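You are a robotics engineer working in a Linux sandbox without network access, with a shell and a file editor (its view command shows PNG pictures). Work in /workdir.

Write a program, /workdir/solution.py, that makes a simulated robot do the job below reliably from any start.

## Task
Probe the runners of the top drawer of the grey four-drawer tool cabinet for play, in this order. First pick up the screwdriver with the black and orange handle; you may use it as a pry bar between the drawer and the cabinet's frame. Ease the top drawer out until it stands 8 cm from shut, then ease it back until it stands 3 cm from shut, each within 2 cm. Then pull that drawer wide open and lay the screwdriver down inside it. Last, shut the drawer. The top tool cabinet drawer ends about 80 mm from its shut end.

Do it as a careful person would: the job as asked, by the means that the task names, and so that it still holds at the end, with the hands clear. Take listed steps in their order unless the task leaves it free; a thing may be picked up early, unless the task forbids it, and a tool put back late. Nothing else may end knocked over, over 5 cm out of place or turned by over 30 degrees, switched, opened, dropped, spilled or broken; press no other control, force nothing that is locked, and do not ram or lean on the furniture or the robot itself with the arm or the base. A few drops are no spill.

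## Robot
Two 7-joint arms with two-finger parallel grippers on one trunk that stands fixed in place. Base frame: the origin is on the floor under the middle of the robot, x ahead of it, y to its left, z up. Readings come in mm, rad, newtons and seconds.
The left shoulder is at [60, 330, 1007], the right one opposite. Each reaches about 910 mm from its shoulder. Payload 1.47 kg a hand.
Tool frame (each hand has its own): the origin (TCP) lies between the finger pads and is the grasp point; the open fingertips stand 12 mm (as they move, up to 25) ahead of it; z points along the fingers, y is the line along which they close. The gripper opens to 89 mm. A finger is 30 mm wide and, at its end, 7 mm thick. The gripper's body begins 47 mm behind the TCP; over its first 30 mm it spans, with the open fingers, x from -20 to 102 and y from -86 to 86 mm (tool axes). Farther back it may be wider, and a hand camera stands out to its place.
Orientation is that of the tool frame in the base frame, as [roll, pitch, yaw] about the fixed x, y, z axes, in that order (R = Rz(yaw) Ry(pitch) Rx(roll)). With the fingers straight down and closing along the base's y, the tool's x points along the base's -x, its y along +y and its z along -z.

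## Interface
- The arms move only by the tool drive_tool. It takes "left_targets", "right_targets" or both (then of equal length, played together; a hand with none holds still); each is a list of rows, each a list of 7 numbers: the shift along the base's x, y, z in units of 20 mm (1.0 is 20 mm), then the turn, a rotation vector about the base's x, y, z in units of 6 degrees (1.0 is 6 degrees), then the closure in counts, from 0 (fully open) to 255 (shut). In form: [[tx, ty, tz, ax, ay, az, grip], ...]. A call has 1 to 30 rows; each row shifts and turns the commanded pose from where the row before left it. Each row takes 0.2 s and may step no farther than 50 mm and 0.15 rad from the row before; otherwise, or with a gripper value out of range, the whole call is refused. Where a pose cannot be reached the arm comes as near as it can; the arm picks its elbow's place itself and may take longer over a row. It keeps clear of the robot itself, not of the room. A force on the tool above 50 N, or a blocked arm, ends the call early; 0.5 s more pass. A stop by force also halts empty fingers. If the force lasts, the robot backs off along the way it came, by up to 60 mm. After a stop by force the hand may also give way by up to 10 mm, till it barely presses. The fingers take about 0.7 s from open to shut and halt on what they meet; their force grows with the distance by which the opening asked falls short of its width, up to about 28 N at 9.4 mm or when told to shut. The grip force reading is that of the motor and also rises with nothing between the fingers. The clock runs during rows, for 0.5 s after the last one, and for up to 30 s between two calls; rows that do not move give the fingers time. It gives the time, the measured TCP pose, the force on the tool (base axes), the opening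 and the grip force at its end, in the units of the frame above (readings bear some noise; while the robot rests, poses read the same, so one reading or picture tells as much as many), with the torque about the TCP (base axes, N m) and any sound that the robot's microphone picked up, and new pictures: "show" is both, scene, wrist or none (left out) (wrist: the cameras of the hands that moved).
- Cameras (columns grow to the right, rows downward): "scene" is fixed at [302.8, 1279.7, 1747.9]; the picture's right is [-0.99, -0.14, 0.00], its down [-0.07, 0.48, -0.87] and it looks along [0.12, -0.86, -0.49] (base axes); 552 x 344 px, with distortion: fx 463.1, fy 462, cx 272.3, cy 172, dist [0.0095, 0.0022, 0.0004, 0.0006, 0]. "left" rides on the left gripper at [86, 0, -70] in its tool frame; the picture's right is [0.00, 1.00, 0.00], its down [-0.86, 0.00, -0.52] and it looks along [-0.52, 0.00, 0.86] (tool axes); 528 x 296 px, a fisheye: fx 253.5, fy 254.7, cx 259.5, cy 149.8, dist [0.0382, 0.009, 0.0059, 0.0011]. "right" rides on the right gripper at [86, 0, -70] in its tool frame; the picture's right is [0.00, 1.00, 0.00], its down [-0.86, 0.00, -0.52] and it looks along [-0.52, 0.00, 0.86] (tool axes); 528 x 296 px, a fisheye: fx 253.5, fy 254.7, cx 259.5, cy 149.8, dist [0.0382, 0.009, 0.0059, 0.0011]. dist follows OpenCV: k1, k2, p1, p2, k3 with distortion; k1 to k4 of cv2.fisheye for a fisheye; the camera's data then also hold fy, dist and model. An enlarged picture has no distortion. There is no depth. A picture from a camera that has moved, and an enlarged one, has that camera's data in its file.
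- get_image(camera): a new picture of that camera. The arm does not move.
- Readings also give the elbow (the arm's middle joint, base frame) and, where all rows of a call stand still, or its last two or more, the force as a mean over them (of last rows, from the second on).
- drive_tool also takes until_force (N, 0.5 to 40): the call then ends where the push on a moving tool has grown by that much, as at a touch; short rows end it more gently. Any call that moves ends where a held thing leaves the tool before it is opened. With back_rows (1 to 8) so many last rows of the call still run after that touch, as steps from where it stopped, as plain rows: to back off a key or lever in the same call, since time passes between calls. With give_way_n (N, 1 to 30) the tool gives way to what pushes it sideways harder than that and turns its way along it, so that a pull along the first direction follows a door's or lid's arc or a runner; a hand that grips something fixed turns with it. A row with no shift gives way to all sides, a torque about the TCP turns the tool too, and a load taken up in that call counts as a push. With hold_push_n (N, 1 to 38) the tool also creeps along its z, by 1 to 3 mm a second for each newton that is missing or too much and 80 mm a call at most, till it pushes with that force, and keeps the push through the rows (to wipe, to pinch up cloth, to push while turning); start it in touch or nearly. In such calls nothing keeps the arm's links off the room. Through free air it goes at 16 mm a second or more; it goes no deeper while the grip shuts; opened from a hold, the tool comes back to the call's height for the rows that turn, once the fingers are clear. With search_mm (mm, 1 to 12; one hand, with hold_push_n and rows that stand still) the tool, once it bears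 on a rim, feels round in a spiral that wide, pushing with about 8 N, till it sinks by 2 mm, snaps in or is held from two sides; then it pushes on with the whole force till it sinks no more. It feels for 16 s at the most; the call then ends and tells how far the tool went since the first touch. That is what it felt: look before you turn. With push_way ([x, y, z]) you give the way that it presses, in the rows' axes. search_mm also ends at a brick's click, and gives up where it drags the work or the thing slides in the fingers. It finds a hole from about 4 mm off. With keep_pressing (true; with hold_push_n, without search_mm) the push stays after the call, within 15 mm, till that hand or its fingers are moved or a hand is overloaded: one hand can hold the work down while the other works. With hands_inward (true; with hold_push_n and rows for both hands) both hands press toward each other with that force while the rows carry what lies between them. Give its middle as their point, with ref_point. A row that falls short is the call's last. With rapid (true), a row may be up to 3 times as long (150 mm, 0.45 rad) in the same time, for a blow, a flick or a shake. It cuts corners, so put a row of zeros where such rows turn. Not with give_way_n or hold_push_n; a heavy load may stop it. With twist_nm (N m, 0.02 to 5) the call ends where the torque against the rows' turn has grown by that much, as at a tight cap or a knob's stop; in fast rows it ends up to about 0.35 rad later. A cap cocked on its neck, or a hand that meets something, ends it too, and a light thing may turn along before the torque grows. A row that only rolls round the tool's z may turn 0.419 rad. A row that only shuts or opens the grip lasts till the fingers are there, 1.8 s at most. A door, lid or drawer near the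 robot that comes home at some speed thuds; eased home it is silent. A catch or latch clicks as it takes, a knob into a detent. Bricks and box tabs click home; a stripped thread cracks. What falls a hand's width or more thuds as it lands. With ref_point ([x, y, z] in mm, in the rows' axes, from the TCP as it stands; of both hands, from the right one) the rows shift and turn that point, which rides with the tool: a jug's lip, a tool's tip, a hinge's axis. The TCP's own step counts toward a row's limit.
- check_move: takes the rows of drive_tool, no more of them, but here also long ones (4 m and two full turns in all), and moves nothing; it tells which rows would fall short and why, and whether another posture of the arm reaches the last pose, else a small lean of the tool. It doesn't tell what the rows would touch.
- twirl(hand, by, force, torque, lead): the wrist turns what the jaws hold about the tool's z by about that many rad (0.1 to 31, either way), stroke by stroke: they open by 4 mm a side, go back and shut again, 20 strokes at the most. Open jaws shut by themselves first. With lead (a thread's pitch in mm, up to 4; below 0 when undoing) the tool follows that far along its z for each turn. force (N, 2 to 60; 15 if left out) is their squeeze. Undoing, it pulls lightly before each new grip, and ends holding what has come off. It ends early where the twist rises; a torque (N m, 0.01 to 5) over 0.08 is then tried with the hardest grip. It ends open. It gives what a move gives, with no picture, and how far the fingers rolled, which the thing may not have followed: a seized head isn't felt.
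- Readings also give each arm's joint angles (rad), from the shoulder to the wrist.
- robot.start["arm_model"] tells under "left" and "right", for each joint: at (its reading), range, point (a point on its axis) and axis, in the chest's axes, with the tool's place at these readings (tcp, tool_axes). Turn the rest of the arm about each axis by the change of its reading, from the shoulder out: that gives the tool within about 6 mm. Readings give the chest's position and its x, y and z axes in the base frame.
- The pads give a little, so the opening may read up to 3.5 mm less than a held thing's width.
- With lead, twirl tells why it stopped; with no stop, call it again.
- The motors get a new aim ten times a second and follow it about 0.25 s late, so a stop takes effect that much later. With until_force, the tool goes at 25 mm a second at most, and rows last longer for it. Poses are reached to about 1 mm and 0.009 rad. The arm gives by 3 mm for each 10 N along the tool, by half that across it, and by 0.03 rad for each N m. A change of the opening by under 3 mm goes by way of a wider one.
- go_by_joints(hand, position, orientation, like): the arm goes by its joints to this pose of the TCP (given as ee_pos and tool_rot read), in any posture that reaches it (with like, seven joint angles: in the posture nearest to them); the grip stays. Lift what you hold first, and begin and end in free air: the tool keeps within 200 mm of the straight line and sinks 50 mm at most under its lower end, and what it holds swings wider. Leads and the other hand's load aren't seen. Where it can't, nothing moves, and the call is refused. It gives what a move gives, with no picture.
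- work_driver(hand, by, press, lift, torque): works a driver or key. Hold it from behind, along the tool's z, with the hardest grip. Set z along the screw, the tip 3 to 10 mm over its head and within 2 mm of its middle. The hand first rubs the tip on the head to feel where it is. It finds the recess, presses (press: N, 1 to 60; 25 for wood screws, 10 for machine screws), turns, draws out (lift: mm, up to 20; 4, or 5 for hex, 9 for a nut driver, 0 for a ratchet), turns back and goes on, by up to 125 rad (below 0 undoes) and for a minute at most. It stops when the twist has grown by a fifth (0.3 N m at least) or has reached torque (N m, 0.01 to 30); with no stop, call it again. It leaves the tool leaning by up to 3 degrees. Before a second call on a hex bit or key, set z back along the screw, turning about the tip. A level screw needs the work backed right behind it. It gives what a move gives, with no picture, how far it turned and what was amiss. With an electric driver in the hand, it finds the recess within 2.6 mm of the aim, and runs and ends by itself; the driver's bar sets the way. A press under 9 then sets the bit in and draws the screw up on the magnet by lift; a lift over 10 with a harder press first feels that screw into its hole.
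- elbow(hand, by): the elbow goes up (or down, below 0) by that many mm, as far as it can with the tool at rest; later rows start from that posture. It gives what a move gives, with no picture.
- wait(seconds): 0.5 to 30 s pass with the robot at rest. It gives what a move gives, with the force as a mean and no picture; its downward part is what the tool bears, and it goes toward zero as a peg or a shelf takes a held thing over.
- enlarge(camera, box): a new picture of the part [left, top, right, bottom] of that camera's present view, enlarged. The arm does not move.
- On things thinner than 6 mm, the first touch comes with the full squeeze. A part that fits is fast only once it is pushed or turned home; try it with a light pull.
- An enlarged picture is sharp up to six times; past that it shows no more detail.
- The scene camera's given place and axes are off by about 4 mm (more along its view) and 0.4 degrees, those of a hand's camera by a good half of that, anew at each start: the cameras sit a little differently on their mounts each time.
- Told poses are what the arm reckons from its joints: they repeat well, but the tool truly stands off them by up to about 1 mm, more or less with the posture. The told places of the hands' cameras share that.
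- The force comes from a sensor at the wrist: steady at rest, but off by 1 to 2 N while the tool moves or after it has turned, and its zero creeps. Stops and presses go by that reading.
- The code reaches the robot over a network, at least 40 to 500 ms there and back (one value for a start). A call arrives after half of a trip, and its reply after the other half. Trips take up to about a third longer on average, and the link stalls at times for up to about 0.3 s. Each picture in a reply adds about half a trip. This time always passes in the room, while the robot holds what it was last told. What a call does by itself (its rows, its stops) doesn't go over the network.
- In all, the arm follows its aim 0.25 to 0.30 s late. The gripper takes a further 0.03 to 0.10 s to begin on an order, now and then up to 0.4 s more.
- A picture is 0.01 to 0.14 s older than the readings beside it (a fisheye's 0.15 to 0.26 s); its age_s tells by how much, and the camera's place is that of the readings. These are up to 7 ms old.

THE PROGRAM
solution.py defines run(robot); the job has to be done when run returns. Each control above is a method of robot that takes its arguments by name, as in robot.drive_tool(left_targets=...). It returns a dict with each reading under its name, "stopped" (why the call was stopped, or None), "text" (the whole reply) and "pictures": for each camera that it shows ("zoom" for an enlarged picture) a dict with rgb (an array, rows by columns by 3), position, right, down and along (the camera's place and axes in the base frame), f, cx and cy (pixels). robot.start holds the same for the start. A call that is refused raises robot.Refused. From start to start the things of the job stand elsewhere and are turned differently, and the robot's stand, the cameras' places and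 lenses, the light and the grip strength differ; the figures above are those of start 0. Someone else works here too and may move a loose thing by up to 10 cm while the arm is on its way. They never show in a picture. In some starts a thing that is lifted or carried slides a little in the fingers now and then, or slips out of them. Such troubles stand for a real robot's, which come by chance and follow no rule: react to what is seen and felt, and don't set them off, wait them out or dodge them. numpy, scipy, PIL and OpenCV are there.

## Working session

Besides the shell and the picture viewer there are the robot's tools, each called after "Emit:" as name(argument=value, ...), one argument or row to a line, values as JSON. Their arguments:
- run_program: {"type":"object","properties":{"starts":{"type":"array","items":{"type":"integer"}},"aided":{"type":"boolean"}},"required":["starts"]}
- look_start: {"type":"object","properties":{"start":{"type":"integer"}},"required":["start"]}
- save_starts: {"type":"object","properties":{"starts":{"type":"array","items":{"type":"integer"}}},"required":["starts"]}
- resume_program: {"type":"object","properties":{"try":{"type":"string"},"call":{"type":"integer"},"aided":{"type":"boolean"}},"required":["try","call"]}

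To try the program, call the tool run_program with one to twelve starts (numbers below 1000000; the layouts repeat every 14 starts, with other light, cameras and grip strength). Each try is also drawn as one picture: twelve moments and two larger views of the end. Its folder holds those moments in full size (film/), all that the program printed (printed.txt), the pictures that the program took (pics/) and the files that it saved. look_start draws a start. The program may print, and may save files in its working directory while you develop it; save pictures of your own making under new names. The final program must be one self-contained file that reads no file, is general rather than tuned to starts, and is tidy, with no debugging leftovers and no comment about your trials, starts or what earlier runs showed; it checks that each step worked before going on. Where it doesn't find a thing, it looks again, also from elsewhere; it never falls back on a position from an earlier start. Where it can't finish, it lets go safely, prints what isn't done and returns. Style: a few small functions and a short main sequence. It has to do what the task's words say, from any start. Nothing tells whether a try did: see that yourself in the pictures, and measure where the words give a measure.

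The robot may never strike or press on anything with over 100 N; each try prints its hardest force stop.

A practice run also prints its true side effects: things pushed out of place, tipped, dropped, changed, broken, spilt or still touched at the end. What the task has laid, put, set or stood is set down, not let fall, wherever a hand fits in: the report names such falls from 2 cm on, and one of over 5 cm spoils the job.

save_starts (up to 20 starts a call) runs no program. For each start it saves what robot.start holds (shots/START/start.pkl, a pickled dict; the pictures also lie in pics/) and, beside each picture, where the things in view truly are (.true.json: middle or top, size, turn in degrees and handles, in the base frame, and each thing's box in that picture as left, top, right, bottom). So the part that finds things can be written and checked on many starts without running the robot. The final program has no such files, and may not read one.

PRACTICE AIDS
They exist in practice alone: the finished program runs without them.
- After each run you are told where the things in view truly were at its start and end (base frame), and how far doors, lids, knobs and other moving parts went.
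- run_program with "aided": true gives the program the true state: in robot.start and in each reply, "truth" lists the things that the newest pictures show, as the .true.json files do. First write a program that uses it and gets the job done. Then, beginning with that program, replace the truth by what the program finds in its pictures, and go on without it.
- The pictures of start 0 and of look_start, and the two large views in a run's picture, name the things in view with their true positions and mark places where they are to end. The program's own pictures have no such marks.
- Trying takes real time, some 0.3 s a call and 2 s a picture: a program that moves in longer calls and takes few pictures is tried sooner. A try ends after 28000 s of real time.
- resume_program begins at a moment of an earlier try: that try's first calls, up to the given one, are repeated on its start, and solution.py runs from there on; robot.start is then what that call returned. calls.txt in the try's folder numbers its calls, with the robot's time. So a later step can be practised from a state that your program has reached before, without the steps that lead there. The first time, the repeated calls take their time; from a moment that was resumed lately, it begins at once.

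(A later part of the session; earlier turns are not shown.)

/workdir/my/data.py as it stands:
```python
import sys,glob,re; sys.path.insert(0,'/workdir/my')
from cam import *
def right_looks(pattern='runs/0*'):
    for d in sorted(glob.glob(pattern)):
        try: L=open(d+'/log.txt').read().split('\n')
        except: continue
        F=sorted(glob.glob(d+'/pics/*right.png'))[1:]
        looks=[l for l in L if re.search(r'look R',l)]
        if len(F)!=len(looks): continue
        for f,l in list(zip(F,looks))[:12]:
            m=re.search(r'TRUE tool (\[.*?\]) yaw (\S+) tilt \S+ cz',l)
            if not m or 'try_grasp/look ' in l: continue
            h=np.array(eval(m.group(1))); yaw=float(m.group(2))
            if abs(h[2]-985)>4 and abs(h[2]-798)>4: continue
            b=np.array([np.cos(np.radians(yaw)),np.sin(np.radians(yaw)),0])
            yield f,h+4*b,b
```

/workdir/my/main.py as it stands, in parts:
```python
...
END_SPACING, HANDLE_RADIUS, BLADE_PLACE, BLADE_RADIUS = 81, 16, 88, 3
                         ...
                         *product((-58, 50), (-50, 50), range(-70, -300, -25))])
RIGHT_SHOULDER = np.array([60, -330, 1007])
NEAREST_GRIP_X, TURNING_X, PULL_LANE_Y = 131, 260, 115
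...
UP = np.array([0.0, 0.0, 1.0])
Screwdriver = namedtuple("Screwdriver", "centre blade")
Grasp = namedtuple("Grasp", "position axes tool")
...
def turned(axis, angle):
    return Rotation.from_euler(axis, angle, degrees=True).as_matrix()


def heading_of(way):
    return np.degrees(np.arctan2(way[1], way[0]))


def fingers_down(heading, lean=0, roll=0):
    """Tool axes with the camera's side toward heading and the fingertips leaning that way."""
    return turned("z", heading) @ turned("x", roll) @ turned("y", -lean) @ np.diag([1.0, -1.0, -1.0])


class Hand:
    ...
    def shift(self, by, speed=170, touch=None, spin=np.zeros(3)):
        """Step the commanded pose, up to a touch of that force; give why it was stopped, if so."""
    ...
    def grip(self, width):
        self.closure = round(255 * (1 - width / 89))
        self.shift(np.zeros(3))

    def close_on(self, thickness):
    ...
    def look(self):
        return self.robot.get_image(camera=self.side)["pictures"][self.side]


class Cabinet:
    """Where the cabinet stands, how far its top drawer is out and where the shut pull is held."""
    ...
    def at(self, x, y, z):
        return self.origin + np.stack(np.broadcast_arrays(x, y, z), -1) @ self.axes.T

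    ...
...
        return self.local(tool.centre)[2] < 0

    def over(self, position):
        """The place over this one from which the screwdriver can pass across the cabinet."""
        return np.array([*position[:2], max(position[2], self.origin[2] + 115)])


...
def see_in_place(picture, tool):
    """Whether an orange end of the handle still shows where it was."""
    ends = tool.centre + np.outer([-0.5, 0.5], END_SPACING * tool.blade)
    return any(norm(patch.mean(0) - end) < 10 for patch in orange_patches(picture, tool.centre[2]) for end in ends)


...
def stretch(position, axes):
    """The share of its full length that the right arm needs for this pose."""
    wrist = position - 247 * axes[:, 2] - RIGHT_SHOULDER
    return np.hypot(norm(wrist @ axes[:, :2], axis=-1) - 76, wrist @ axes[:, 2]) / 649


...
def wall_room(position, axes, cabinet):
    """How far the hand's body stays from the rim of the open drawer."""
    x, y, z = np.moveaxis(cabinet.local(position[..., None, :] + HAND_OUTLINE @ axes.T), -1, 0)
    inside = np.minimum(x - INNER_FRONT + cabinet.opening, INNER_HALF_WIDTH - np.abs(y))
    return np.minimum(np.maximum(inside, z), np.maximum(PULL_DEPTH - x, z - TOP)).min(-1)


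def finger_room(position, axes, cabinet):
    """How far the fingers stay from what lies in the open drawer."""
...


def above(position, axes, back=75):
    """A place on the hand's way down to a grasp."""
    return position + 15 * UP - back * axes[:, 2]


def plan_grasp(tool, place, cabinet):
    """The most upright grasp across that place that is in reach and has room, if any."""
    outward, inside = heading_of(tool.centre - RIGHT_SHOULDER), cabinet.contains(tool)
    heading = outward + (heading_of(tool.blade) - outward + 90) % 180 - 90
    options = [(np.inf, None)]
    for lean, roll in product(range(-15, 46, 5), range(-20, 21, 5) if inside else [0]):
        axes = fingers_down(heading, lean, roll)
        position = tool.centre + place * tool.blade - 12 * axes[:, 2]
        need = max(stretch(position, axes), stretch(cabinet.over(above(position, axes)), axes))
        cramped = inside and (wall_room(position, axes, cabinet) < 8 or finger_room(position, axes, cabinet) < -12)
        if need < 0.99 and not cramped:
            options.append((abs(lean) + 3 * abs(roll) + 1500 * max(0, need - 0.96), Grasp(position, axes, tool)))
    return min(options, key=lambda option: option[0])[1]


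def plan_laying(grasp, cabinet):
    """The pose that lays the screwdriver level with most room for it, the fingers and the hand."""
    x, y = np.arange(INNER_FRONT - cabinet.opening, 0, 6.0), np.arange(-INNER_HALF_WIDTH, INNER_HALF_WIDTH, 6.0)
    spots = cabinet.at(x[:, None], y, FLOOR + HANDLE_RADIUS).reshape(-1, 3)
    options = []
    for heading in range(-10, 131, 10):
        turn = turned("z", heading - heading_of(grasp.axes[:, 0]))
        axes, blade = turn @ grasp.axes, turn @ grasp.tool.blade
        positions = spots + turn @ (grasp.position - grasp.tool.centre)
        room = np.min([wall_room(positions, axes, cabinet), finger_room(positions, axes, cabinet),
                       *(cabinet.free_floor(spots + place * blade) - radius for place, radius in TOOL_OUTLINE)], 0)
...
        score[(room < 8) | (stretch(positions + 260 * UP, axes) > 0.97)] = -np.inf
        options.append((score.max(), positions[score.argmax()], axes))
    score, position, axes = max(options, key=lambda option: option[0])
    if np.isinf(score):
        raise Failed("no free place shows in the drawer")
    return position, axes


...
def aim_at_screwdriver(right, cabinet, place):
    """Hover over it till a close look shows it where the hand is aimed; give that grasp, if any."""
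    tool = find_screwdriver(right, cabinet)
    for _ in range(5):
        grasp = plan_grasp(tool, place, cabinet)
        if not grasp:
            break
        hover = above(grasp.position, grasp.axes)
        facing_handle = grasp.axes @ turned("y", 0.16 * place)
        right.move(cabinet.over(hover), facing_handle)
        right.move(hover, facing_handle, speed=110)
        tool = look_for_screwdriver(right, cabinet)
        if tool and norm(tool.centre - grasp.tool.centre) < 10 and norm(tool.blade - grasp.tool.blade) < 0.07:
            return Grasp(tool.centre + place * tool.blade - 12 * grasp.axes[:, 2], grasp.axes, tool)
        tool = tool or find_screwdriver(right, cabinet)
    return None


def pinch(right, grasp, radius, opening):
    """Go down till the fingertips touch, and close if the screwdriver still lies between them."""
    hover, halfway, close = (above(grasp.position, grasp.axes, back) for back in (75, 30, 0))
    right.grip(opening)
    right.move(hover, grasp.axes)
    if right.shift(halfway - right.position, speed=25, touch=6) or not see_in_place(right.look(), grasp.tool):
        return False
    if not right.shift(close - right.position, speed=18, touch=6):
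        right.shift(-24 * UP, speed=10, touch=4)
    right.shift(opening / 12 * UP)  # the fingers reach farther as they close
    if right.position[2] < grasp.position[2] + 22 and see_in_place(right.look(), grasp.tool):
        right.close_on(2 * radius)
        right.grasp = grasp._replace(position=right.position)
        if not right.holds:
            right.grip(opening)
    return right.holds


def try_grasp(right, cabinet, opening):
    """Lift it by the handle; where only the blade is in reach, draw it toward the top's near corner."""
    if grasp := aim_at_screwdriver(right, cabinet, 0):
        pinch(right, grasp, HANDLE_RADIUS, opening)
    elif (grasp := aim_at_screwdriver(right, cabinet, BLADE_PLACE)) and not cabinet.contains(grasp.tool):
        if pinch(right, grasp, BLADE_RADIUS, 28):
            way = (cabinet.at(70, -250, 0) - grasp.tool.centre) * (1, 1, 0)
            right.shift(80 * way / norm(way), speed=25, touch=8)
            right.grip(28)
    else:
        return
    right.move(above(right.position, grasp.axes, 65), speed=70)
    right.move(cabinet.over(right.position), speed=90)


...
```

View /workdir/my/m.png

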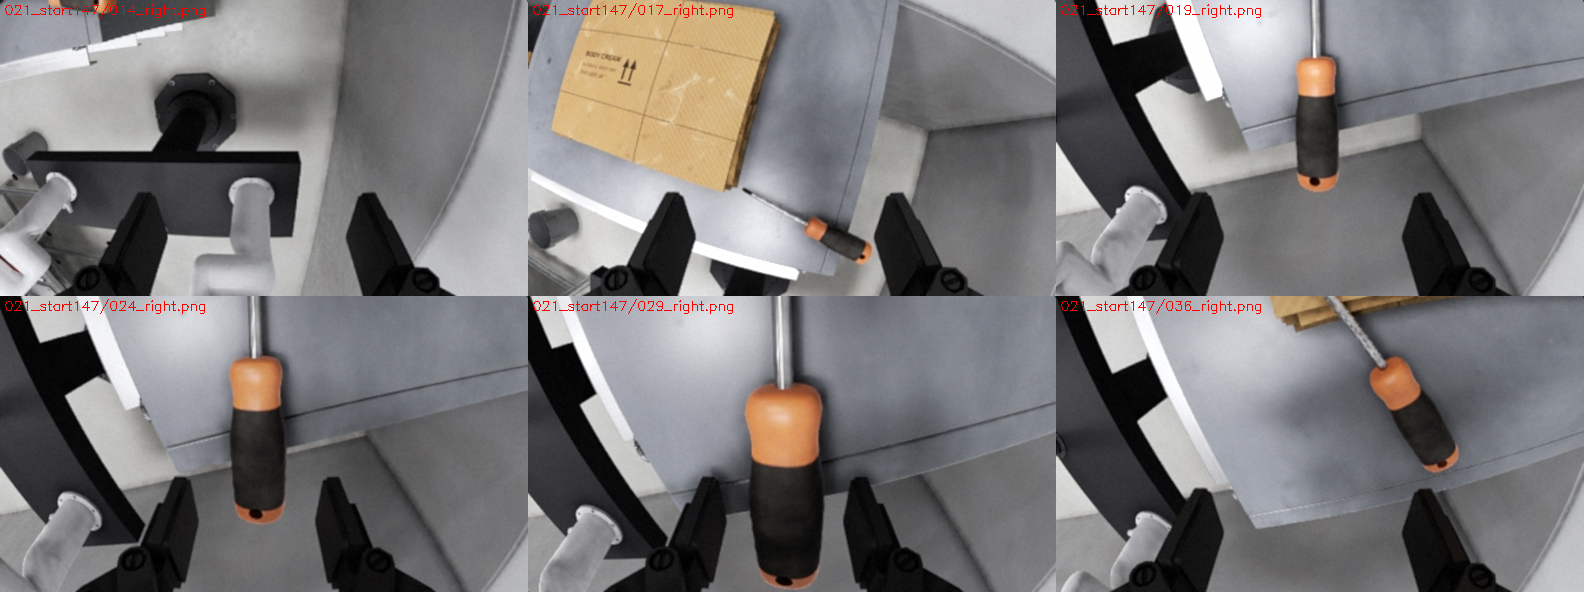

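```bash
cd /workdir && python3 - <<'E'
s=open('my/main.py').read()
def rep(a,b):
    global s
    assert s.count(a)==1,(s.count(a),a); s=s.replace(a,b)
a=s.index('def plan_grasp('); b=s.index('def plan_laying(')
s=s[:a]+'''def bite(axes):
    """How far the fingertips get past the screwdriver's axis till a corner of them meets the ground."""
    return (HANDLE_RADIUS - np.abs(axes[2, :2]) @ FINGERTIP[:2]) / -axes[2, 2]


def grasp_at(tool, place, axes):
    return Grasp(tool.centre + place * tool.blade + (bite(axes) - FINGERTIP[2]) * axes[:, 2], axes, tool)


def plan_grasp(tool, place, cabinet):
    """The most upright grasp across that place that is in reach and has room, if any."""
    outward = heading_of(tool.centre - RIGHT_SHOULDER)
    heading = outward + (heading_of(tool.blade) - outward + 90) % 180 - 90
    options = [(np.inf, None)]
    for lean, roll in product(range(-15, 46, 5), range(-30, 31, 5)):
        position, axes, _ = grasp = grasp_at(tool, place, fingers_down(heading, lean, roll))
        need = max(stretch(position, axes), stretch(cabinet.over(above(position, axes)), axes))
        if need > 0.99 or bite(axes) < 3:
            continue
        if cabinet.contains(tool) and (wall_room(position, axes, cabinet) < 8 or finger_room(position, axes, cabinet) < -12):
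            continue
        options.append((abs(lean) + 3 * abs(roll) + 1000 * max(0, need - 0.96), grasp))
    return min(options, key=lambda option: option[0])[1]


'''+s[b:]
rep('''        if cabinet.contains(tool) and (wall_room(position, axes, cabinet) < 8 or finger_room(position, axes, cabinet) < -12):
''','''        if cabinet.contains(tool) and (wall_room(position, axes, cabinet) < 8
                                       or finger_room(position, axes, cabinet) < -12):
''')
rep("RIGHT_SHOULDER = np.array([60, -330, 1007])","FINGERTIP, RIGHT_SHOULDER = np.array([[15, 26, 26], [60, -330, 1007]])")
rep("Grasp(tool.centre + place * tool.blade - 12 * grasp.axes[:, 2], grasp.axes, tool)","grasp_at(tool, place, grasp.axes)")
rep('''    if not right.shift(close - right.position, speed=18, touch=6):
        right.shift(-24 * UP, speed=10, touch=4)
    right.shift(opening / 12 * UP)  # the fingers reach farther as they close
    if right.position[2] < grasp.position[2] + 22 and see_in_place(right.look(), grasp.tool):
''','''    right.shift(close - right.position, speed=18, touch=6)
    for width in (opening, 2 * radius + 8):
        if right.position[2] > close[2] + 5:
            return False
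        right.grip(width)
        right.shift((grasp.position - right.position - 10) * UP, speed=10, touch=4)
        right.shift(width ** 2 / 800 * UP)  # the fingers reach farther as they close
    if see_in_place(right.look(), grasp.tool):
''')
rep('''        self.closure = round(255 * (1 - width / 89))
        self.shift(np.zeros(3))
''','''        before, self.closure = self.closure, round(255 * (1 - width / 89))
        if self.closure != before:
            self.shift(np.zeros(3))
''')
rep('''            way = (cabinet.at(70, -250, 0) - grasp.tool.centre) * (1, 1, 0)
            right.shift(80 * way / norm(way), speed=25, touch=8)
''','''            right.shift((cabinet.at(90, -250, 0) - grasp.tool.centre) * (0.3, 0.3, 0), speed=25, touch=8)
''')
open('my/main.py','w').write(s)
E
cat > my/t14.py <<'E'
from data import *; from main import *
for o in ((476,200,940),(526,150,940)):
    cab=Cabinet(np.array(o,float),0); print(o)
    for y in (-300,-200):
        for x in (100,200,280,350,430):
            row=[]
            for h in range(0,360,20):
                t=Screwdriver(cab.at(x,y,44),turned('z',h)[:,0]); g=plan_grasp(t,0,cab); k=''
                if not g: g=plan_grasp(t,88,cab); k='b'
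                e=g and Rotation.from_matrix(g.axes@np.diag([1,-1,-1])).as_euler('ZXY',degrees=True)
                row.append(f'{k}{-e[2]+.01:.0f}/{abs(e[1]):.0f}'.rjust(6) if g else '     -')
            print(x,y,' '.join(row))
E
python3 my/t14.py
```

```text
(476, 200, 940)
100 -300    0/0    0/0    0/0    0/0    0/0    0/0    0/0    0/0    0/0    0/0    0/0    0/0    0/0    0/0    0/0    0/0    0/0    0/0
200 -300   10/0   10/0   10/0   10/0   15/0   0/10   0/10   15/0   10/0   10/0   10/0   10/0   10/0   15/0   0/10   0/10   15/0   10/0
280 -300   20/0   20/0   20/0   25/0   45/0   0/20   0/20   40/0   25/0   20/0   20/0   20/0   25/0   45/0   0/20   0/20   40/0   25/0
350 -300   35/0   30/0   35/0   45/0   0/30   0/30   0/30   45/5   40/0   35/0   30/0   35/0   45/0   0/30   0/30   0/30   45/5   40/0
430 -300      -   45/5      -      -      -      -      -      -  b45/0  b30/0   45/5  b35/0  b45/5      -      -      -      -      -
100 -200    5/0    5/0    5/0    5/0    5/0    5/0    0/0    5/0    5/0    5/0    5/0    5/0    5/0    5/0    5/0    0/0    5/0    5/0
200 -200   15/0   15/0   15/0   20/0   25/0   0/15   0/15   40/0   20/0   15/0   15/0   15/0   20/0   25/0   0/15   0/15   40/0   20/0
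280 -200   30/0   25/0   25/0   30/0   45/0   0/25   0/25  15/20   40/0   30/0   25/0   25/0   30/0   45/0   0/25   0/25  15/20   40/0
350 -200   45/0   40/0   45/0   45/5      -      -      -  b0/30   45/5   45/0   40/0   45/0   45/5 b15/20  b0/30      -      -   45/5
430 -200      -      -      -      -      -      -      -      -      -  b45/0  b35/0  b40/0      -      -      -      -      -      -
(526, 150, 940)
100 -300    0/0    0/0    0/0    0/0    0/0    0/0    0/0    0/0    0/0    0/0    0/0    0/0    0/0    0/0    0/0    0/0    0/0    0/0
200 -300   15/0   15/0   15/0   20/0   30/0   0/15  10/10   25/0   15/0   15/0   15/0   15/0   20/0   30/0   0/15  10/10   25/0   15/0
280 -300   25/0   25/0   30/0   40/0  15/20   0/25   0/25   45/0   30/0   25/0   25/0   30/0   40/0  15/20   0/25   0/25   45/0   30/0
350 -300   40/0   40/0   45/0      -      -      -  b0/30  b45/5   45/5   40/0   40/0   45/0  b45/0  b0/30      -      -      -   45/5
430 -300      -      -      -      -      -      -      -      -  b45/5  b40/0  b40/0  b45/5      -      -      -      -      -      -
100 -200    5/0    5/0    5/0    5/0   10/0    0/5    0/5   10/0    5/0    5/0    5/0    5/0    5/0   10/0    0/5    0/5   10/0    5/0
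200 -200   20/0   20/0   20/0   25/0   35/0   0/20   0/20   40/0   25/0   20/0   20/0   20/0   25/0   35/0   0/20   0/20   40/0   25/0
280 -200   35/0   30/0   35/0   40/0   0/30   0/30   0/30   0/30   40/0   35/0   30/0   35/0   40/0   0/30   0/30   0/30   0/30   40/0
350 -200   45/0   45/0   45/5      -      -      -      -      -  b45/0   45/0   45/0   45/5  b45/0      -      -      -      -      -
430 -200      -      -      -      -      -      -      -      -      -  b45/0  b45/0  b45/5      -      -      -      -      -      -
```

```bash
cd /workdir && cat my/main.py
```

```text
"""Probe the top drawer's runners, lay the screwdriver in the drawer and shut it.

The right hand carries the screwdriver while the left one works the drawer's pull.
Lengths are in mm, speeds in mm/s, forces in N and angles in degrees.
"""
from collections import namedtuple
from contextlib import suppress
from itertools import combinations, product

import cv2
import numpy as np
from numpy.linalg import norm
from scipy import ndimage
from scipy.spatial.transform import Rotation

# The cabinet's build, from the middle of the top pull's upper front edge: x inward, y left, z up.
PULL_DEPTH, PULL_HEIGHT, PULL_HALF_LENGTH, PULL_PITCH = 34, 23, 292, 179
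TOP, FLOOR, DEPTH, INNER_FRONT, INNER_HALF_WIDTH, WIDE_OPEN = 28, -160, 520, 50, 290, 360
# The screwdriver's build: the distance of its orange ends, and (place, radius) from between them.
END_SPACING, HANDLE_RADIUS, BLADE_PLACE, BLADE_RADIUS = 81, 16, 88, 3
TOOL_OUTLINE = [(s, 17) for s in range(-36, 40, 12)] + [(s, 4) for s in range(54, 151, 12)]
# The robot's build, and poses that suit it.
HAND_OUTLINE = np.array([*product((-20, 20), (-86, 86), (-47, -90)), *product((112,), (-25, 25), (-55, -100)),
                         *product((-58, 50), (-50, 50), range(-70, -300, -25))])
FINGERTIP, RIGHT_SHOULDER = np.array([[15, 26, 26], [60, -330, 1007]])
NEAREST_GRIP_X, TURNING_X, PULL_LANE_Y = 131, 260, 115
LEFT_REST, RIGHT_REST = np.array([[350, 220, 1230], [450, -350, 1220]])
LEFT_POSTURE, RIGHT_POSTURE = [1.2, -0.5, -0.4, 1.7, -0.2, 1.9, -2.4], [0, -0.2, 0, 1.5, 0, 1.7, 0]
OVERVIEW, LEFT_ASIDE = np.array([[250, 150, 1230], [280, 620, 1230]])
UP = np.array([0.0, 0.0, 1.0])

Screwdriver = namedtuple("Screwdriver", "centre blade")
Grasp = namedtuple("Grasp", "position axes tool")


class Failed(Exception):
    """A step cannot be done."""


def turned(axis, angle):
    return Rotation.from_euler(axis, angle, degrees=True).as_matrix()


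def heading_of(way):
    return np.degrees(np.arctan2(way[1], way[0]))


def fingers_down(heading, lean=0, roll=0):
    """Tool axes with the camera's side toward heading and the fingertips leaning that way."""
    return turned("z", heading) @ turned("x", roll) @ turned("y", -lean) @ np.diag([1.0, -1.0, -1.0])


class Hand:
    """One arm with its gripper and camera; both hands share the newest readings."""

    def __init__(self, robot, side, readings):
        self.robot, self.side, self.readings = robot, side, readings
        self.closure, self.thickness, self.grasp = 0, 0, None

    @property
    def position(self):
        return np.array(self.readings[f"{self.side}_ee_pos"], float)

    @property
    def axes(self):
        return Rotation.from_euler("xyz", self.readings[f"{self.side}_tool_rot"]).as_matrix()

    @property
    def holds(self):
        """Whether the fingers are shut on something as thick as what they were to take."""
        width = self.readings[f"{self.side}_gripper_width"]
        return self.closure == 255 and abs(width - self.thickness) < 3 + 0.25 * self.thickness

    def shift(self, by, speed=170, touch=None, spin=np.zeros(3)):
        """Step the commanded pose, up to a touch of that force; give why it was stopped, if so."""
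        count = int(max(norm(by) / (0.2 * speed), norm(spin) / 0.12)) + 1
        row = [*(by / count / 20).tolist(), *(np.degrees(spin) / count / 6).tolist(), self.closure]
        guard = {"until_force": touch} if touch else {}
        for rest in range(count, 0, -30):
            self.readings.update(self.robot.drive_tool(**{f"{self.side}_targets": [row] * min(rest, 30)}, **guard))
            if self.readings["stopped"]:
                break
        return self.readings["stopped"]

    def move(self, position, axes=None, speed=170):
        """Go to a pose through free air; the way ends early where the hand loses its load."""
        axes, loaded = self.axes if axes is None else axes, self.holds
        for _ in range(3):
            spin = Rotation.from_matrix(axes @ self.axes.T).as_rotvec()
            if norm(position - self.position) < 3 and norm(spin) < 0.02:
                return
            stopped = self.shift(position - self.position, speed, spin=spin)
            if loaded and not self.holds:
                return
            if not stopped or "left the tool" not in stopped:
                break
        if stopped or norm(position - self.position) > 15:
            raise Failed(f"the {self.side} hand did not get to {np.round(position)}")

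    def take_posture(self, position, axes, joints):
        """Go to a pose with the joints near these angles, from where they have room to turn."""
        self.move(position)
        self.readings.update(self.robot.go_by_joints(
            hand=self.side, position=position.tolist(), like=joints,
            orientation=Rotation.from_matrix(axes).as_euler("xyz").tolist()))

    def grip(self, width):
        before, self.closure = self.closure, round(255 * (1 - width / 89))
        if self.closure != before:
            self.shift(np.zeros(3))

    def close_on(self, thickness):
        self.thickness = thickness
        self.grip(0)

    def look(self):
        return self.robot.get_image(camera=self.side)["pictures"][self.side]


class Cabinet:
    """Where the cabinet stands, how far its top drawer is out and where the shut pull is held."""

    def __init__(self, origin, yaw):
        self.origin, self.yaw, self.axes = origin, yaw, turned("z", yaw)
        self.inward, self.opening, self.shut_grip, self.free_floor = self.axes[:, 0], 0.0, None, None

    def at(self, x, y, z):
        return self.origin + np.stack(np.broadcast_arrays(x, y, z), -1) @ self.axes.T

    def local(self, points):
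        return (points - self.origin) @ self.axes

    def contains(self, tool):
        return self.local(tool.centre)[2] < 0

    def over(self, position):
        """The place over this one from which the screwdriver can pass across the cabinet."""
        return np.array([*position[:2], max(position[2], self.origin[2] + 115)])


# ---------------------------------------------------------------- seeing

def camera_of(picture):
    matrix = np.array([[picture["f"], 0, picture["cx"]], [0, picture["fy"], picture["cy"]], [0, 0, 1.0]])
    return matrix, np.array(picture["dist"], float), np.array([picture[k] for k in ("right", "down", "along")])


def sample(picture, image, points):
    """The image's values where the hand's fisheye picture shows these points; 0 outside it."""
    matrix, dist, axes = camera_of(picture)
    seen = (points - picture["position"]) @ axes.T
    off_axis = norm(seen[..., :2], axis=-1, keepdims=True) + 1e-9
    angle = np.arctan2(off_axis, seen[..., 2:])
    bent = angle * np.polyval([*dist[::-1], 1], angle ** 2)
    pixel = seen[..., :2] / off_axis * bent * np.diag(matrix)[:2] + matrix[:2, 2]
    return ndimage.map_coordinates(image, [pixel[..., 1], pixel[..., 0]], order=1)


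def brightness(picture):
    return np.log(picture["rgb"].mean(2) + 15.0)


def cabinet_scores(pictures, poses, blur, span):
    """How well the four bright pulls show for each (x, y, z, yaw) of the cabinet."""
    lines = [(x, z - PULL_PITCH * k, sign * (1 - 0.2 * k)) for k in range(4)
             for x, z, sign in ((0, -PULL_HEIGHT, 1), (PULL_DEPTH, 0, -1))]
    model = np.array([(x, y, z, weight * np.sign(PULL_HALF_LENGTH - abs(y))) for x, z, weight in lines for y in span])
    points = model[:, :3] @ turned("z", poses[:, 3:]).transpose(0, 2, 1) + poses[:, None, :3]
    scores = []
    for picture in pictures:
        edges = np.tanh(8 * blur * ndimage.gaussian_filter(brightness(picture), blur, order=(1, 0)))
        scores.append(sample(picture, edges, points) @ model[:, 3] / np.abs(model[:, 3]).sum())
    return np.mean(scores, 0)


def see_cabinet(pictures):
    """Fit the pulls to upright pictures, coarse to fine; give the cabinet and the fit's score."""
    middle, whole, beyond = np.linspace(-140, 140, 5), np.linspace(-260, 260, 21), np.arange(-330, 331, 10)
    pose = np.array([550, pictures[0]["position"][1], 920, 0.0])
    for reach, counts, blur, span in (((200, 0, 120, 16), (51, 1, 31, 9), 2.5, middle),
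                                      ((16, 0, 16, 4), (17, 1, 17, 9), 1.5, middle),
                                      ((0, 250, 0, 2), (1, 126, 1, 5), 1.5, beyond),
                                      ((8, 0, 8, 1), (17, 1, 17, 11), 1.2, whole)):
        poses = pose + np.array(list(product(*(np.linspace(-r, r, n) for r, n in zip(reach, counts)))))
        scores = cabinet_scores(pictures, poses, blur, span)
        pose = poses[scores.argmax()]
    return Cabinet(pose[:3], pose[3]), scores.max()


def see_opening(picture, cabinet):
    """How far the drawer is out, from where its black inside ends; 0 if none of that shows."""
    x = np.arange(INNER_FRONT - 2, -WIDE_OPEN, -1.0)
    y = cabinet.local(picture["position"])[1] + np.linspace(-70, 70, 29)
    shade = brightness(picture)
    profile = np.percentile(sample(picture, shade, cabinet.at(x[:, None], y, 0)), 30, axis=1)
    paint = np.median(sample(picture, shade, cabinet.at(INNER_FRONT + 20, y, TOP)))
    black = profile[:35].argmin()
    if profile[black] > paint - 1.0:
        return 0.0
    rim = black + np.argmax(ndimage.minimum_filter1d(profile, 25, origin=-12)[black:] > paint - 0.6)
    return INNER_FRONT - x[rim]


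def colours(picture, points):
    """Red, green and blue at these points, freed of the camera's colour cast."""
    rgb = cv2.GaussianBlur(picture["rgb"].astype(float) + 1, (0, 0), 0.7)
    grey = rgb[(np.ptp(rgb, axis=2) < 0.25 * rgb.max(2)) & (rgb.max(2) < 250)].mean(0)
    return [sample(picture, rgb[..., c] * grey.mean() / grey[c], points) for c in range(3)]


def orange_patches(picture, height):
    """The points of each orange patch that shows on the level plane at this height."""
    (x, y, _), steps = picture["position"], np.arange(-450.0, 450.0)
    plane = np.stack(np.broadcast_arrays(x + steps[:, None], y + steps, height), -1)
    red, green, blue = colours(picture, plane)
    hue = (green - blue) / np.maximum(red - blue, 1)
    orange = (red - blue) / (red + 40) * (0.15 < hue) * (hue < 0.36 + red / 1300)
    labels, count = ndimage.label(orange > max(0.2, 0.55 * ndimage.uniform_filter(orange, 9).max()))
    sizes = np.bincount(labels.ravel())
    return [plane[labels == k] for k in range(1, count + 1) if 150 < sizes[k] < 2500]


def see_screwdriver(picture, surface):
    """Find two orange ends with a black grip between them, lying about at that height."""
    camera, height = np.array(picture["position"]), surface + HANDLE_RADIUS
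    found = []
    for a, b in combinations(orange_patches(picture, height), 2):
        along = b.mean(0) - a.mean(0)
        length, centre = norm(along), (a.mean(0) + b.mean(0)) / 2
        shade = colours(picture, centre + np.outer([-0.5, 0.5, -0.2, 0, 0.2], along))[0]
        if not 0.85 < length / END_SPACING < 1.5 or shade[2:].max() > 0.65 * shade[:2].mean():
            continue
        slimness = [(end @ along).std() / (end @ np.cross(UP, along)).std() for end in (a, b)]
        blade = along / length * np.sign(slimness[1] - slimness[0])  # it leaves the slimmer end
        slant = max(0, (camera - centre) @ blade / (camera[2] - height))
        by_size = camera + (centre - camera) * (END_SPACING + 12 * slant) / length
        if by_size[2] - height > 18:  # it lies on top of something
            centre = by_size
        found.append((min(len(a), len(b)), Screwdriver(centre, blade)))
    return max(found, key=lambda f: f[0])[1] if found else None


def see_in_place(picture, tool):
    """Whether an orange end of the handle still shows where it was."""
    ends = tool.centre + np.outer([-0.5, 0.5], END_SPACING * tool.blade)
    return any(norm(patch.mean(0) - end) < 10 for patch in orange_patches(picture, tool.centre[2]) for end in ends)


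def see_free_floor(picture, cabinet):
    """Give a function that tells how far points are from the open drawer's walls and contents."""
    corner, cell = np.array([INNER_FRONT - cabinet.opening, -INNER_HALF_WIDTH]), 2.0
    x, y = np.arange(corner[0], PULL_DEPTH, cell), np.arange(corner[1], INNER_HALF_WIDTH, cell)
    rgb = np.array(colours(picture, cabinet.at(x[:, None], y, FLOOR)))
    lining, shade = np.percentile(rgb.max(0), 75), ndimage.gaussian_filter(rgb.mean(0), 1.5)
    bright, coloured = rgb.max(0) > 1.4 * lining + 15, np.ptp(rgb, axis=0) > 0.25 * lining + 8
    taken = bright | coloured | (shade < 0.7 * ndimage.median_filter(shade, 31))
    taken = ndimage.binary_closing(ndimage.binary_opening(taken, np.ones((2, 1))), np.ones((21, 21))) | taken
    taken[[0, -1]] = taken[:, [0, -1]] = True
    room = ndimage.distance_transform_edt(~taken) * cell
    return lambda points: ndimage.map_coordinates(
        room, np.moveaxis((cabinet.local(points)[..., :2] - corner) / cell, -1, 0), order=1, cval=-1000)


# ---------------------------------------------------------------- planning for the right hand

def stretch(position, axes):
    """The share of its full length that the right arm needs for this pose."""
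    wrist = position - 247 * axes[:, 2] - RIGHT_SHOULDER
    return np.hypot(norm(wrist @ axes[:, :2], axis=-1) - 76, wrist @ axes[:, 2]) / 649


def within_reach(position, axes):
    """The position, drawn level toward the shoulder as far as needed."""
    while stretch(position, axes) > 0.97:
        position = position + (RIGHT_SHOULDER - position) * (0.02, 0.02, 0)
    return position


def wall_room(position, axes, cabinet):
    """How far the hand's body stays from the rim of the open drawer."""
    x, y, z = np.moveaxis(cabinet.local(position[..., None, :] + HAND_OUTLINE @ axes.T), -1, 0)
    inside = np.minimum(x - INNER_FRONT + cabinet.opening, INNER_HALF_WIDTH - np.abs(y))
    return np.minimum(np.maximum(inside, z), np.maximum(PULL_DEPTH - x, z - TOP)).min(-1)


def finger_room(position, axes, cabinet):
    """How far the fingers stay from what lies in the open drawer."""
    return cabinet.free_floor(position[..., None, :] + np.outer((-32, 32), axes[:, 1])).min(-1) - 20


def above(position, axes, back=75):
    """A place on the hand's way down to a grasp."""
    return position + 15 * UP - back * axes[:, 2]


def bite(axes):
    """How far the fingertips get past the screwdriver's axis till a corner of them meets the ground."""
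    return (HANDLE_RADIUS - np.abs(axes[2, :2]) @ FINGERTIP[:2]) / -axes[2, 2]


def grasp_at(tool, place, axes):
    return Grasp(tool.centre + place * tool.blade + (bite(axes) - FINGERTIP[2]) * axes[:, 2], axes, tool)


def plan_grasp(tool, place, cabinet):
    """The most upright grasp across that place that is in reach and has room, if any."""
    outward = heading_of(tool.centre - RIGHT_SHOULDER)
    heading = outward + (heading_of(tool.blade) - outward + 90) % 180 - 90
    options = [(np.inf, None)]
    for lean, roll in product(range(-15, 46, 5), range(-30, 31, 5)):
        position, axes, _ = grasp = grasp_at(tool, place, fingers_down(heading, lean, roll))
        need = max(stretch(position, axes), stretch(cabinet.over(above(position, axes)), axes))
        if need > 0.99 or bite(axes) < 3:
            continue
        if cabinet.contains(tool) and (wall_room(position, axes, cabinet) < 8
                                       or finger_room(position, axes, cabinet) < -12):
            continue
        options.append((abs(lean) + 3 * abs(roll) + 1000 * max(0, need - 0.96), grasp))
    return min(options, key=lambda option: option[0])[1]


def plan_laying(grasp, cabinet):
    """The pose that lays the screwdriver level with most room for it, the fingers and the hand."""
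    x, y = np.arange(INNER_FRONT - cabinet.opening, 0, 6.0), np.arange(-INNER_HALF_WIDTH, INNER_HALF_WIDTH, 6.0)
    spots = cabinet.at(x[:, None], y, FLOOR + HANDLE_RADIUS).reshape(-1, 3)
    options = []
    for heading in range(-10, 131, 10):
        turn = turned("z", heading - heading_of(grasp.axes[:, 0]))
        axes, blade = turn @ grasp.axes, turn @ grasp.tool.blade
        positions = spots + turn @ (grasp.position - grasp.tool.centre)
        room = np.min([wall_room(positions, axes, cabinet), finger_room(positions, axes, cabinet),
                       *(cabinet.free_floor(spots + place * blade) - radius for place, radius in TOOL_OUTLINE)], 0)
        score = np.minimum(room, 50) - 0.02 * norm(positions - RIGHT_SHOULDER, axis=1)
        score[(room < 8) | (stretch(positions + 260 * UP, axes) > 0.97)] = -np.inf
        options.append((score.max(), positions[score.argmax()], axes))
    score, position, axes = max(options, key=lambda option: option[0])
    if np.isinf(score):
        raise Failed("no free place shows in the drawer")
    return position, axes


# ---------------------------------------------------------------- the cabinet and its drawer

def find_cabinet(left):
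    for aside in (0, -130, 130):
        pictures = []
        for offset, lean in (((130, aside, 20), 0), ((10, aside, -110), -22), ((0, aside, 0), 0)):
            left.move(OVERVIEW + offset, fingers_down(180, lean))
            pictures.append(left.look())
        cabinet, score = see_cabinet(pictures)
        if score > 0.45:
            return cabinet
    raise Failed("the cabinet was not found")


def take_pull(left, cabinet):
    """Grip the pull from the front, with one finger over it and one under its lip."""
    axes = cabinet.axes @ np.array([[0, 0, 1], [1, 0, 0], [0, 1, 0]])
    lane = np.clip(PULL_LANE_Y - cabinet.origin[1], 60 - PULL_HALF_LENGTH, PULL_HALF_LENGTH - 60)
    shut_grip = cabinet.at(8, lane, -PULL_HEIGHT / 2) if cabinet.shut_grip is None else cabinet.shut_grip
    grip = shut_grip - cabinet.opening * cabinet.inward
    left.grip(68)
    for place in reversed(way_from_pull(grip, axes)):
        left.move(place, axes, speed=130)
    if cabinet.shut_grip is None:
        if not left.shift(65 * cabinet.inward, speed=15, touch=6):
            raise Failed("the drawer's front is not where it was seen")
        grip = left.position - 8 * cabinet.inward
    left.move(grip, axes, speed=50)
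    left.close_on(PULL_HEIGHT)
    left.shift((left.position - grip) * UP)
    if left.holds and cabinet.shut_grip is None:
        cabinet.shut_grip = left.position
    return left.holds


def way_from_pull(grip, axes):
    """Back, up, and on to where the hand has room to turn."""
    x, y, z = grip - 45 * axes[:, 2]
    return np.array([(x, y, z), (x, y, z + 160), (max(x, TURNING_X), y, z + 160)])


def leave_pull(left):
    left.grip(68)
    for place in way_from_pull(left.position, left.axes):
        left.move(place, speed=130)


def slide_drawer(left, cabinet, goal):
    """Ease the drawer to stand that far from shut, let go and check it from above."""
    for _ in range(3):
        if take_pull(left, cabinet):
            way = cabinet.opening - (goal or min(cabinet.opening, 25))
            left.shift(way * cabinet.inward, speed=30 if abs(way) < 100 else 60)
            if goal == 0:
                left.shift(30 * cabinet.inward, speed=12, touch=15)
        felt = max(0, (cabinet.shut_grip - left.position) @ cabinet.inward) if left.holds else np.inf
        leave_pull(left)
        back = 160 + min(felt, WIDE_OPEN) / 3.2
        left.move(np.array([cabinet.origin[0] - back, *OVERVIEW[1:]]), fingers_down(180))
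        seen = see_opening(left.look(), cabinet)
        agreed = abs(felt - seen) < (15 if seen else 40)  # a narrow gap may not show
        cabinet.opening = felt if agreed else seen
        if agreed and abs(felt - goal) < (8 if goal else 3):
            print(f"The drawer stands {felt:.0f} mm from shut (seen: {seen:.0f} mm).")
            return
    raise Failed(f"the drawer stands {cabinet.opening:.0f} mm from shut")


# ---------------------------------------------------------------- the screwdriver

def look_for_screwdriver(right, cabinet):
    """The screwdriver, if it shows from here on the cabinet's top or in the open drawer."""
    picture = right.look()
    for level, front, back in ((TOP, 0, DEPTH), (FLOOR, INNER_FRONT - cabinet.opening, DEPTH - cabinet.opening)):
        tool = (level == TOP or cabinet.opening > 150) and see_screwdriver(picture, cabinet.origin[2] + level)
        if tool:
            x, y, _ = cabinet.local(tool.centre)
            if front < x < back and abs(y) < INNER_HALF_WIDTH + 80:
                return tool
    return None


def find_screwdriver(right, cabinet):
    """Rise and look; if it doesn't show, look from several places over the top and the drawer."""
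    lookouts = [(170, -230), (270, -280), (100, -130), (60, -330)]
    if cabinet.opening > 150:
        lookouts[1:1] = [(-cabinet.opening / 2, y) for y in (-130, 0)]
    right.move(cabinet.over(right.position), speed=110)
    right.grip(89)
    axes = fingers_down(15, 31)
    while not (tool := look_for_screwdriver(right, cabinet)):
        if not lookouts:
            raise Failed("the screwdriver was not found")
        right.move(within_reach(cabinet.at(*lookouts.pop(0), 280), axes), axes)
    return tool


def aim_at_screwdriver(right, cabinet, place):
    """Hover over it till a close look shows it where the hand is aimed; give that grasp, if any."""
    tool = find_screwdriver(right, cabinet)
    for _ in range(5):
        grasp = plan_grasp(tool, place, cabinet)
        if not grasp:
            break
        hover = above(grasp.position, grasp.axes)
        facing_handle = grasp.axes @ turned("y", 0.16 * place)
        right.move(cabinet.over(hover), facing_handle)
        right.move(hover, facing_handle, speed=110)
        tool = look_for_screwdriver(right, cabinet)
        if tool and norm(tool.centre - grasp.tool.centre) < 10 and norm(tool.blade - grasp.tool.blade) < 0.07:
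            return grasp_at(tool, place, grasp.axes)
        tool = tool or find_screwdriver(right, cabinet)
    return None


def pinch(right, grasp, radius, opening):
    """Go down till the fingertips touch, and close if the screwdriver still lies between them."""
    hover, halfway, close = (above(grasp.position, grasp.axes, back) for back in (75, 30, 0))
    right.grip(opening)
    right.move(hover, grasp.axes)
    if right.shift(halfway - right.position, speed=25, touch=6) or not see_in_place(right.look(), grasp.tool):
        return False
    right.shift(close - right.position, speed=18, touch=6)
    for width in (opening, 2 * radius + 8):
        if right.position[2] > close[2] + 5:
            return False
        right.grip(width)
        right.shift((grasp.position - right.position - 10) * UP, speed=10, touch=4)
        right.shift(width ** 2 / 800 * UP)  # the fingers reach farther as they close
    if see_in_place(right.look(), grasp.tool):
        right.close_on(2 * radius)
        right.grasp = grasp._replace(position=right.position)
        if not right.holds:
            right.grip(opening)
    return right.holds


def try_grasp(right, cabinet, opening):
    """Lift it by the handle; where only the blade is in reach, draw it toward the top's near corner."""
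    if grasp := aim_at_screwdriver(right, cabinet, 0):
        pinch(right, grasp, HANDLE_RADIUS, opening)
    elif (grasp := aim_at_screwdriver(right, cabinet, BLADE_PLACE)) and not cabinet.contains(grasp.tool):
        if pinch(right, grasp, BLADE_RADIUS, 28):
            right.shift((cabinet.at(90, -250, 0) - grasp.tool.centre) * (0.3, 0.3, 0), speed=25, touch=8)
            right.grip(28)
    else:
        return
    right.move(above(right.position, grasp.axes, 65), speed=70)
    right.move(cabinet.over(right.position), speed=90)


def pick_up(right, cabinet):
    """Take the screwdriver, unless it is in the hand, and keep it away from the top's edges."""
    openings = [60, 60, 46] * 2
    while not right.holds:
        if not openings:
            raise Failed("the screwdriver could not be taken")
        try_grasp(right, cabinet, openings.pop(0))
        x, y, z = cabinet.local(right.position)
        if right.holds and x > 0:
            right.move(within_reach(cabinet.at(np.clip(x, 140, 220), max(y, -230), z), right.axes), speed=90)


def set_down(right, position):
    """Lower the screwdriver and let go if it rests at this place; tell whether it did."""
    if right.holds:
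        right.move(position + 45 * UP, speed=90)
    for force, slack in ((5, 12), (12, 30)):
        if right.holds and right.shift((position - right.position - 16) * UP, speed=12, touch=force):
            if right.holds and right.position[2] < position[2] + slack:
                right.grip(right.thickness + 19)
                return True
    return False


def lay_in_drawer(right, left, cabinet):
    """Lay the screwdriver on a free part of the drawer's floor and see that it lies there."""
    cabinet.free_floor, laid = see_free_floor(left.look(), cabinet), False
    left.move(LEFT_ASIDE, fingers_down(230))
    for _ in range(4):
        with suppress(Failed):
            pick_up(right, cabinet)
        if not right.holds:
            break
        position, axes = plan_laying(right.grasp, cabinet)
        right.move(cabinet.over(right.position), speed=110)
        right.move(cabinet.over(position), axes, speed=120)
        if laid := set_down(right, position):
            break
    if right.holds or not cabinet.contains(find_screwdriver(right, cabinet)):
        raise Failed("the screwdriver does not lie in the drawer")
    print("The screwdriver lies in the drawer" + ("." if laid else ", but it fell there and was not laid down."))
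    right.move(RIGHT_REST, fingers_down(20))


def let_go(left, right):
    """Leave the pull, and set the screwdriver down on what is under it."""
    with suppress(Failed, left.robot.Refused):
        if left.holds:
            leave_pull(left)
    with suppress(Failed, right.robot.Refused):
        if right.holds and right.shift(-300 * UP, speed=25, touch=5):
            right.grip(right.thickness + 18)
            right.shift(100 * UP)


# ---------------------------------------------------------------- the job

STEPS = ("pick up the screwdriver", "ease the drawer out to 8 cm", "ease it back to 3 cm",
         "pull it wide open", "lay the screwdriver in it", "shut it")


def job(left, right):
    """Do the steps in their order, yielding when one is done."""
    right.take_posture(RIGHT_REST, fingers_down(0), RIGHT_POSTURE)
    left.take_posture(LEFT_REST, fingers_down(180), LEFT_POSTURE)
    cabinet = find_cabinet(left)
    yield pick_up(right, cabinet)
    yield slide_drawer(left, cabinet, 80)
    yield slide_drawer(left, cabinet, 30)
    yield slide_drawer(left, cabinet, min(WIDE_OPEN, cabinet.shut_grip[0] - NEAREST_GRIP_X))
    yield lay_in_drawer(right, left, cabinet)
    yield slide_drawer(left, cabinet, 0)


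def run(robot):
    readings, to_do = dict(robot.start), list(STEPS)
    left, right = Hand(robot, "left", readings), Hand(robot, "right", readings)
    try:
        for _ in job(left, right):
            to_do.pop(0)
    except (Failed, robot.Refused) as reason:
        let_go(left, right)
        print(f"Stopped: {reason}. Not done: {'; '.join(to_do)}.")
```

```bash
cd /workdir && cat my/debug.py; echo ------; cat my/inject.py; echo ------; cat my/blade.py; echo -----; cat my/lg.sh; ls; ls my
```

```text
_run = run
class _Spy:
    def __init__(s, robot): s._r = robot; s.start = robot.start; s.Refused = robot.Refused; s.n = 0; s.f = open('log.txt', 'w')
    def __getattr__(s, name):
        fn = getattr(s._r, name)
        def call(**kw):
            import sys
            r = fn(**kw); s.n += 1
            fr, names = sys._getframe(1), []
            while fr and len(names) < 6: names.append(fr.f_code.co_name); fr = fr.f_back
            who = '/'.join([f for f in names if f not in ('run', '<module>', 'shift', '<lambda>', 'call', '_run_code')][:3][::-1])
            side = 'left' if 'left_targets' in kw or kw.get('camera') == 'left' else 'right'
            t = f"{s.n} {who} {side[0].upper()}"
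            if side + '_ee_pos' in r:
                t += f" t={r['clock']} p={r[side+'_ee_pos']} F={r[side+'_wrist_force']} w={r['left_gripper_width']}/{r['right_gripper_width']} q={[round(v,2) for v in r[side+'_joint angles']]}"
            known = ('left_', 'right_', 'left joints', 'right joints', 'chest', 'clock', 'text', 'pictures', 'truth', 'stopped', 'stops so', 'taken')
            t += ''.join(f' [{k}: {v}]' for k, v in r.items() if not k.startswith(known))
            if r.get('stopped'): t += ' STOP ' + ('touch' if 'as much as was asked' in r['stopped'] else r['stopped'])
            if name == 'get_image':
                for th in r.get('truth', []):
                    if 'screwdriver' in th['name']: t += f" TRUE tool {th['handles'][0]} yaw {th['yaw']} tilt {th['tilt']} cz {th['centre'][2]}"
                    if th['name'] == 'top tool cabinet drawer': t += f" TRUE drawer {th['now']}"
            s.f.write(t + '\n'); s.f.flush()
            return r
        return call
def _logged(spy, name):
    fn = globals()[name]
    def call(*a, **k):
        r = fn(*a, **k); t = r
        if name == 'see_cabinet': t = (r[0].origin, r[0].yaw, r[1])
        if name == 'see_screwdriver' and r: t = (r.centre, round(heading_of(r.blade), 1))
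        if name.startswith('plan_') and r: t = (r[0], Rotation.from_matrix(r[1] @ np.diag([1, -1, -1])).as_euler('ZXY', degrees=True))
        spy.f.write(f'   = {name} {t}\n'); spy.f.flush(); return r
    globals()[name] = call
def run(robot):
    np.set_printoptions(precision=1, suppress=True, legacy='1.25')
    spy = _Spy(robot)
    for n in ('see_cabinet', 'see_screwdriver', 'see_opening', 'plan_grasp', 'plan_laying', 'set_down', 'see_in_place'): _logged(spy, n)
    _run(spy)
------

_shift = Hand.shift
_done = []
def _inj(self, by, speed=170, touch=None, spin=np.zeros(3)):
    import sys
    names = [sys._getframe(k).f_code.co_name for k in (1, 2)]
    if self.side == 'right' and self.holds and self.thickness > 20 and not _done and names == ['move', WHERE] and norm(by) > 20:
        _done.append(1)
        part = np.random.default_rng(int(abs(by[0]) * 1000)).uniform(*PART)
        _shift(self, by * part, speed, touch, spin * part)
        self.closure = 130; _shift(self, np.zeros(3)); self.closure = 255; _shift(self, np.zeros(3))
        print('INJECTED release at', self.position)
        return 'the held thing left the tool'
    return _shift(self, by, speed, touch, spin)
_inj.__code__ = _inj.__code__.replace(co_name='shift')
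Hand.shift = _inj
------

_pg = plan_grasp
def plan_grasp(tool, place, cabinet):
    return None if place == 0 and tool.centre[0] > 790 and tool.blade[0] < 0 else _pg(tool, place, cabinet)
-----
#!/bin/bash
sed 's/ q=\[[^]]*\]//; s/ TRUE drawer.*//; s/^\([0-9]*\) [a-z_]*\/\([a-z_]*\/\)/\1 \2/; s/array//g' runs/$1/log.txt | grep -v "slide_drawer\|take_pull\|leave_pull\|take_posture\|find_cabinet\| L t=\|see_opening" | cut -c1-200
my
pics
runs
shots
solution.py
start0
blade.py
cam.py
clear.py
collect.py
data.py
debug.py
inject.py
kin.py
lg.sh
lib.py
m.png
m2.png
main.py
main_v1.py
main_v2.py
main_v3.py
main_v4.py
main_v5.py
mont.py
sheet.py
sheet0.png
sheet1.png
sheet2.png
t1.py
t10.py
t11.py
t12.py
t13.py
t14.py
t2.py
t3.py
t4.py
t5.py
t6.py
t7.py
t8.py
t9.py
tcab.py
```

```bash
cd /workdir && cp my/main.py my/main_v6.py && cat my/main.py my/debug.py > solution.py && awk 'length>120' my/main.py | wc -l && python -c "import ast;ast.parse(open('solution.py').read())" && ls runs | tail -15
```

```text
0
020_start134
020_start136
020_start137
021_start140
021_start141
021_start142
021_start143
021_start144
021_start145
021_start146
021_start147
021_start148
021_start149
021_start152
021_start153
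```

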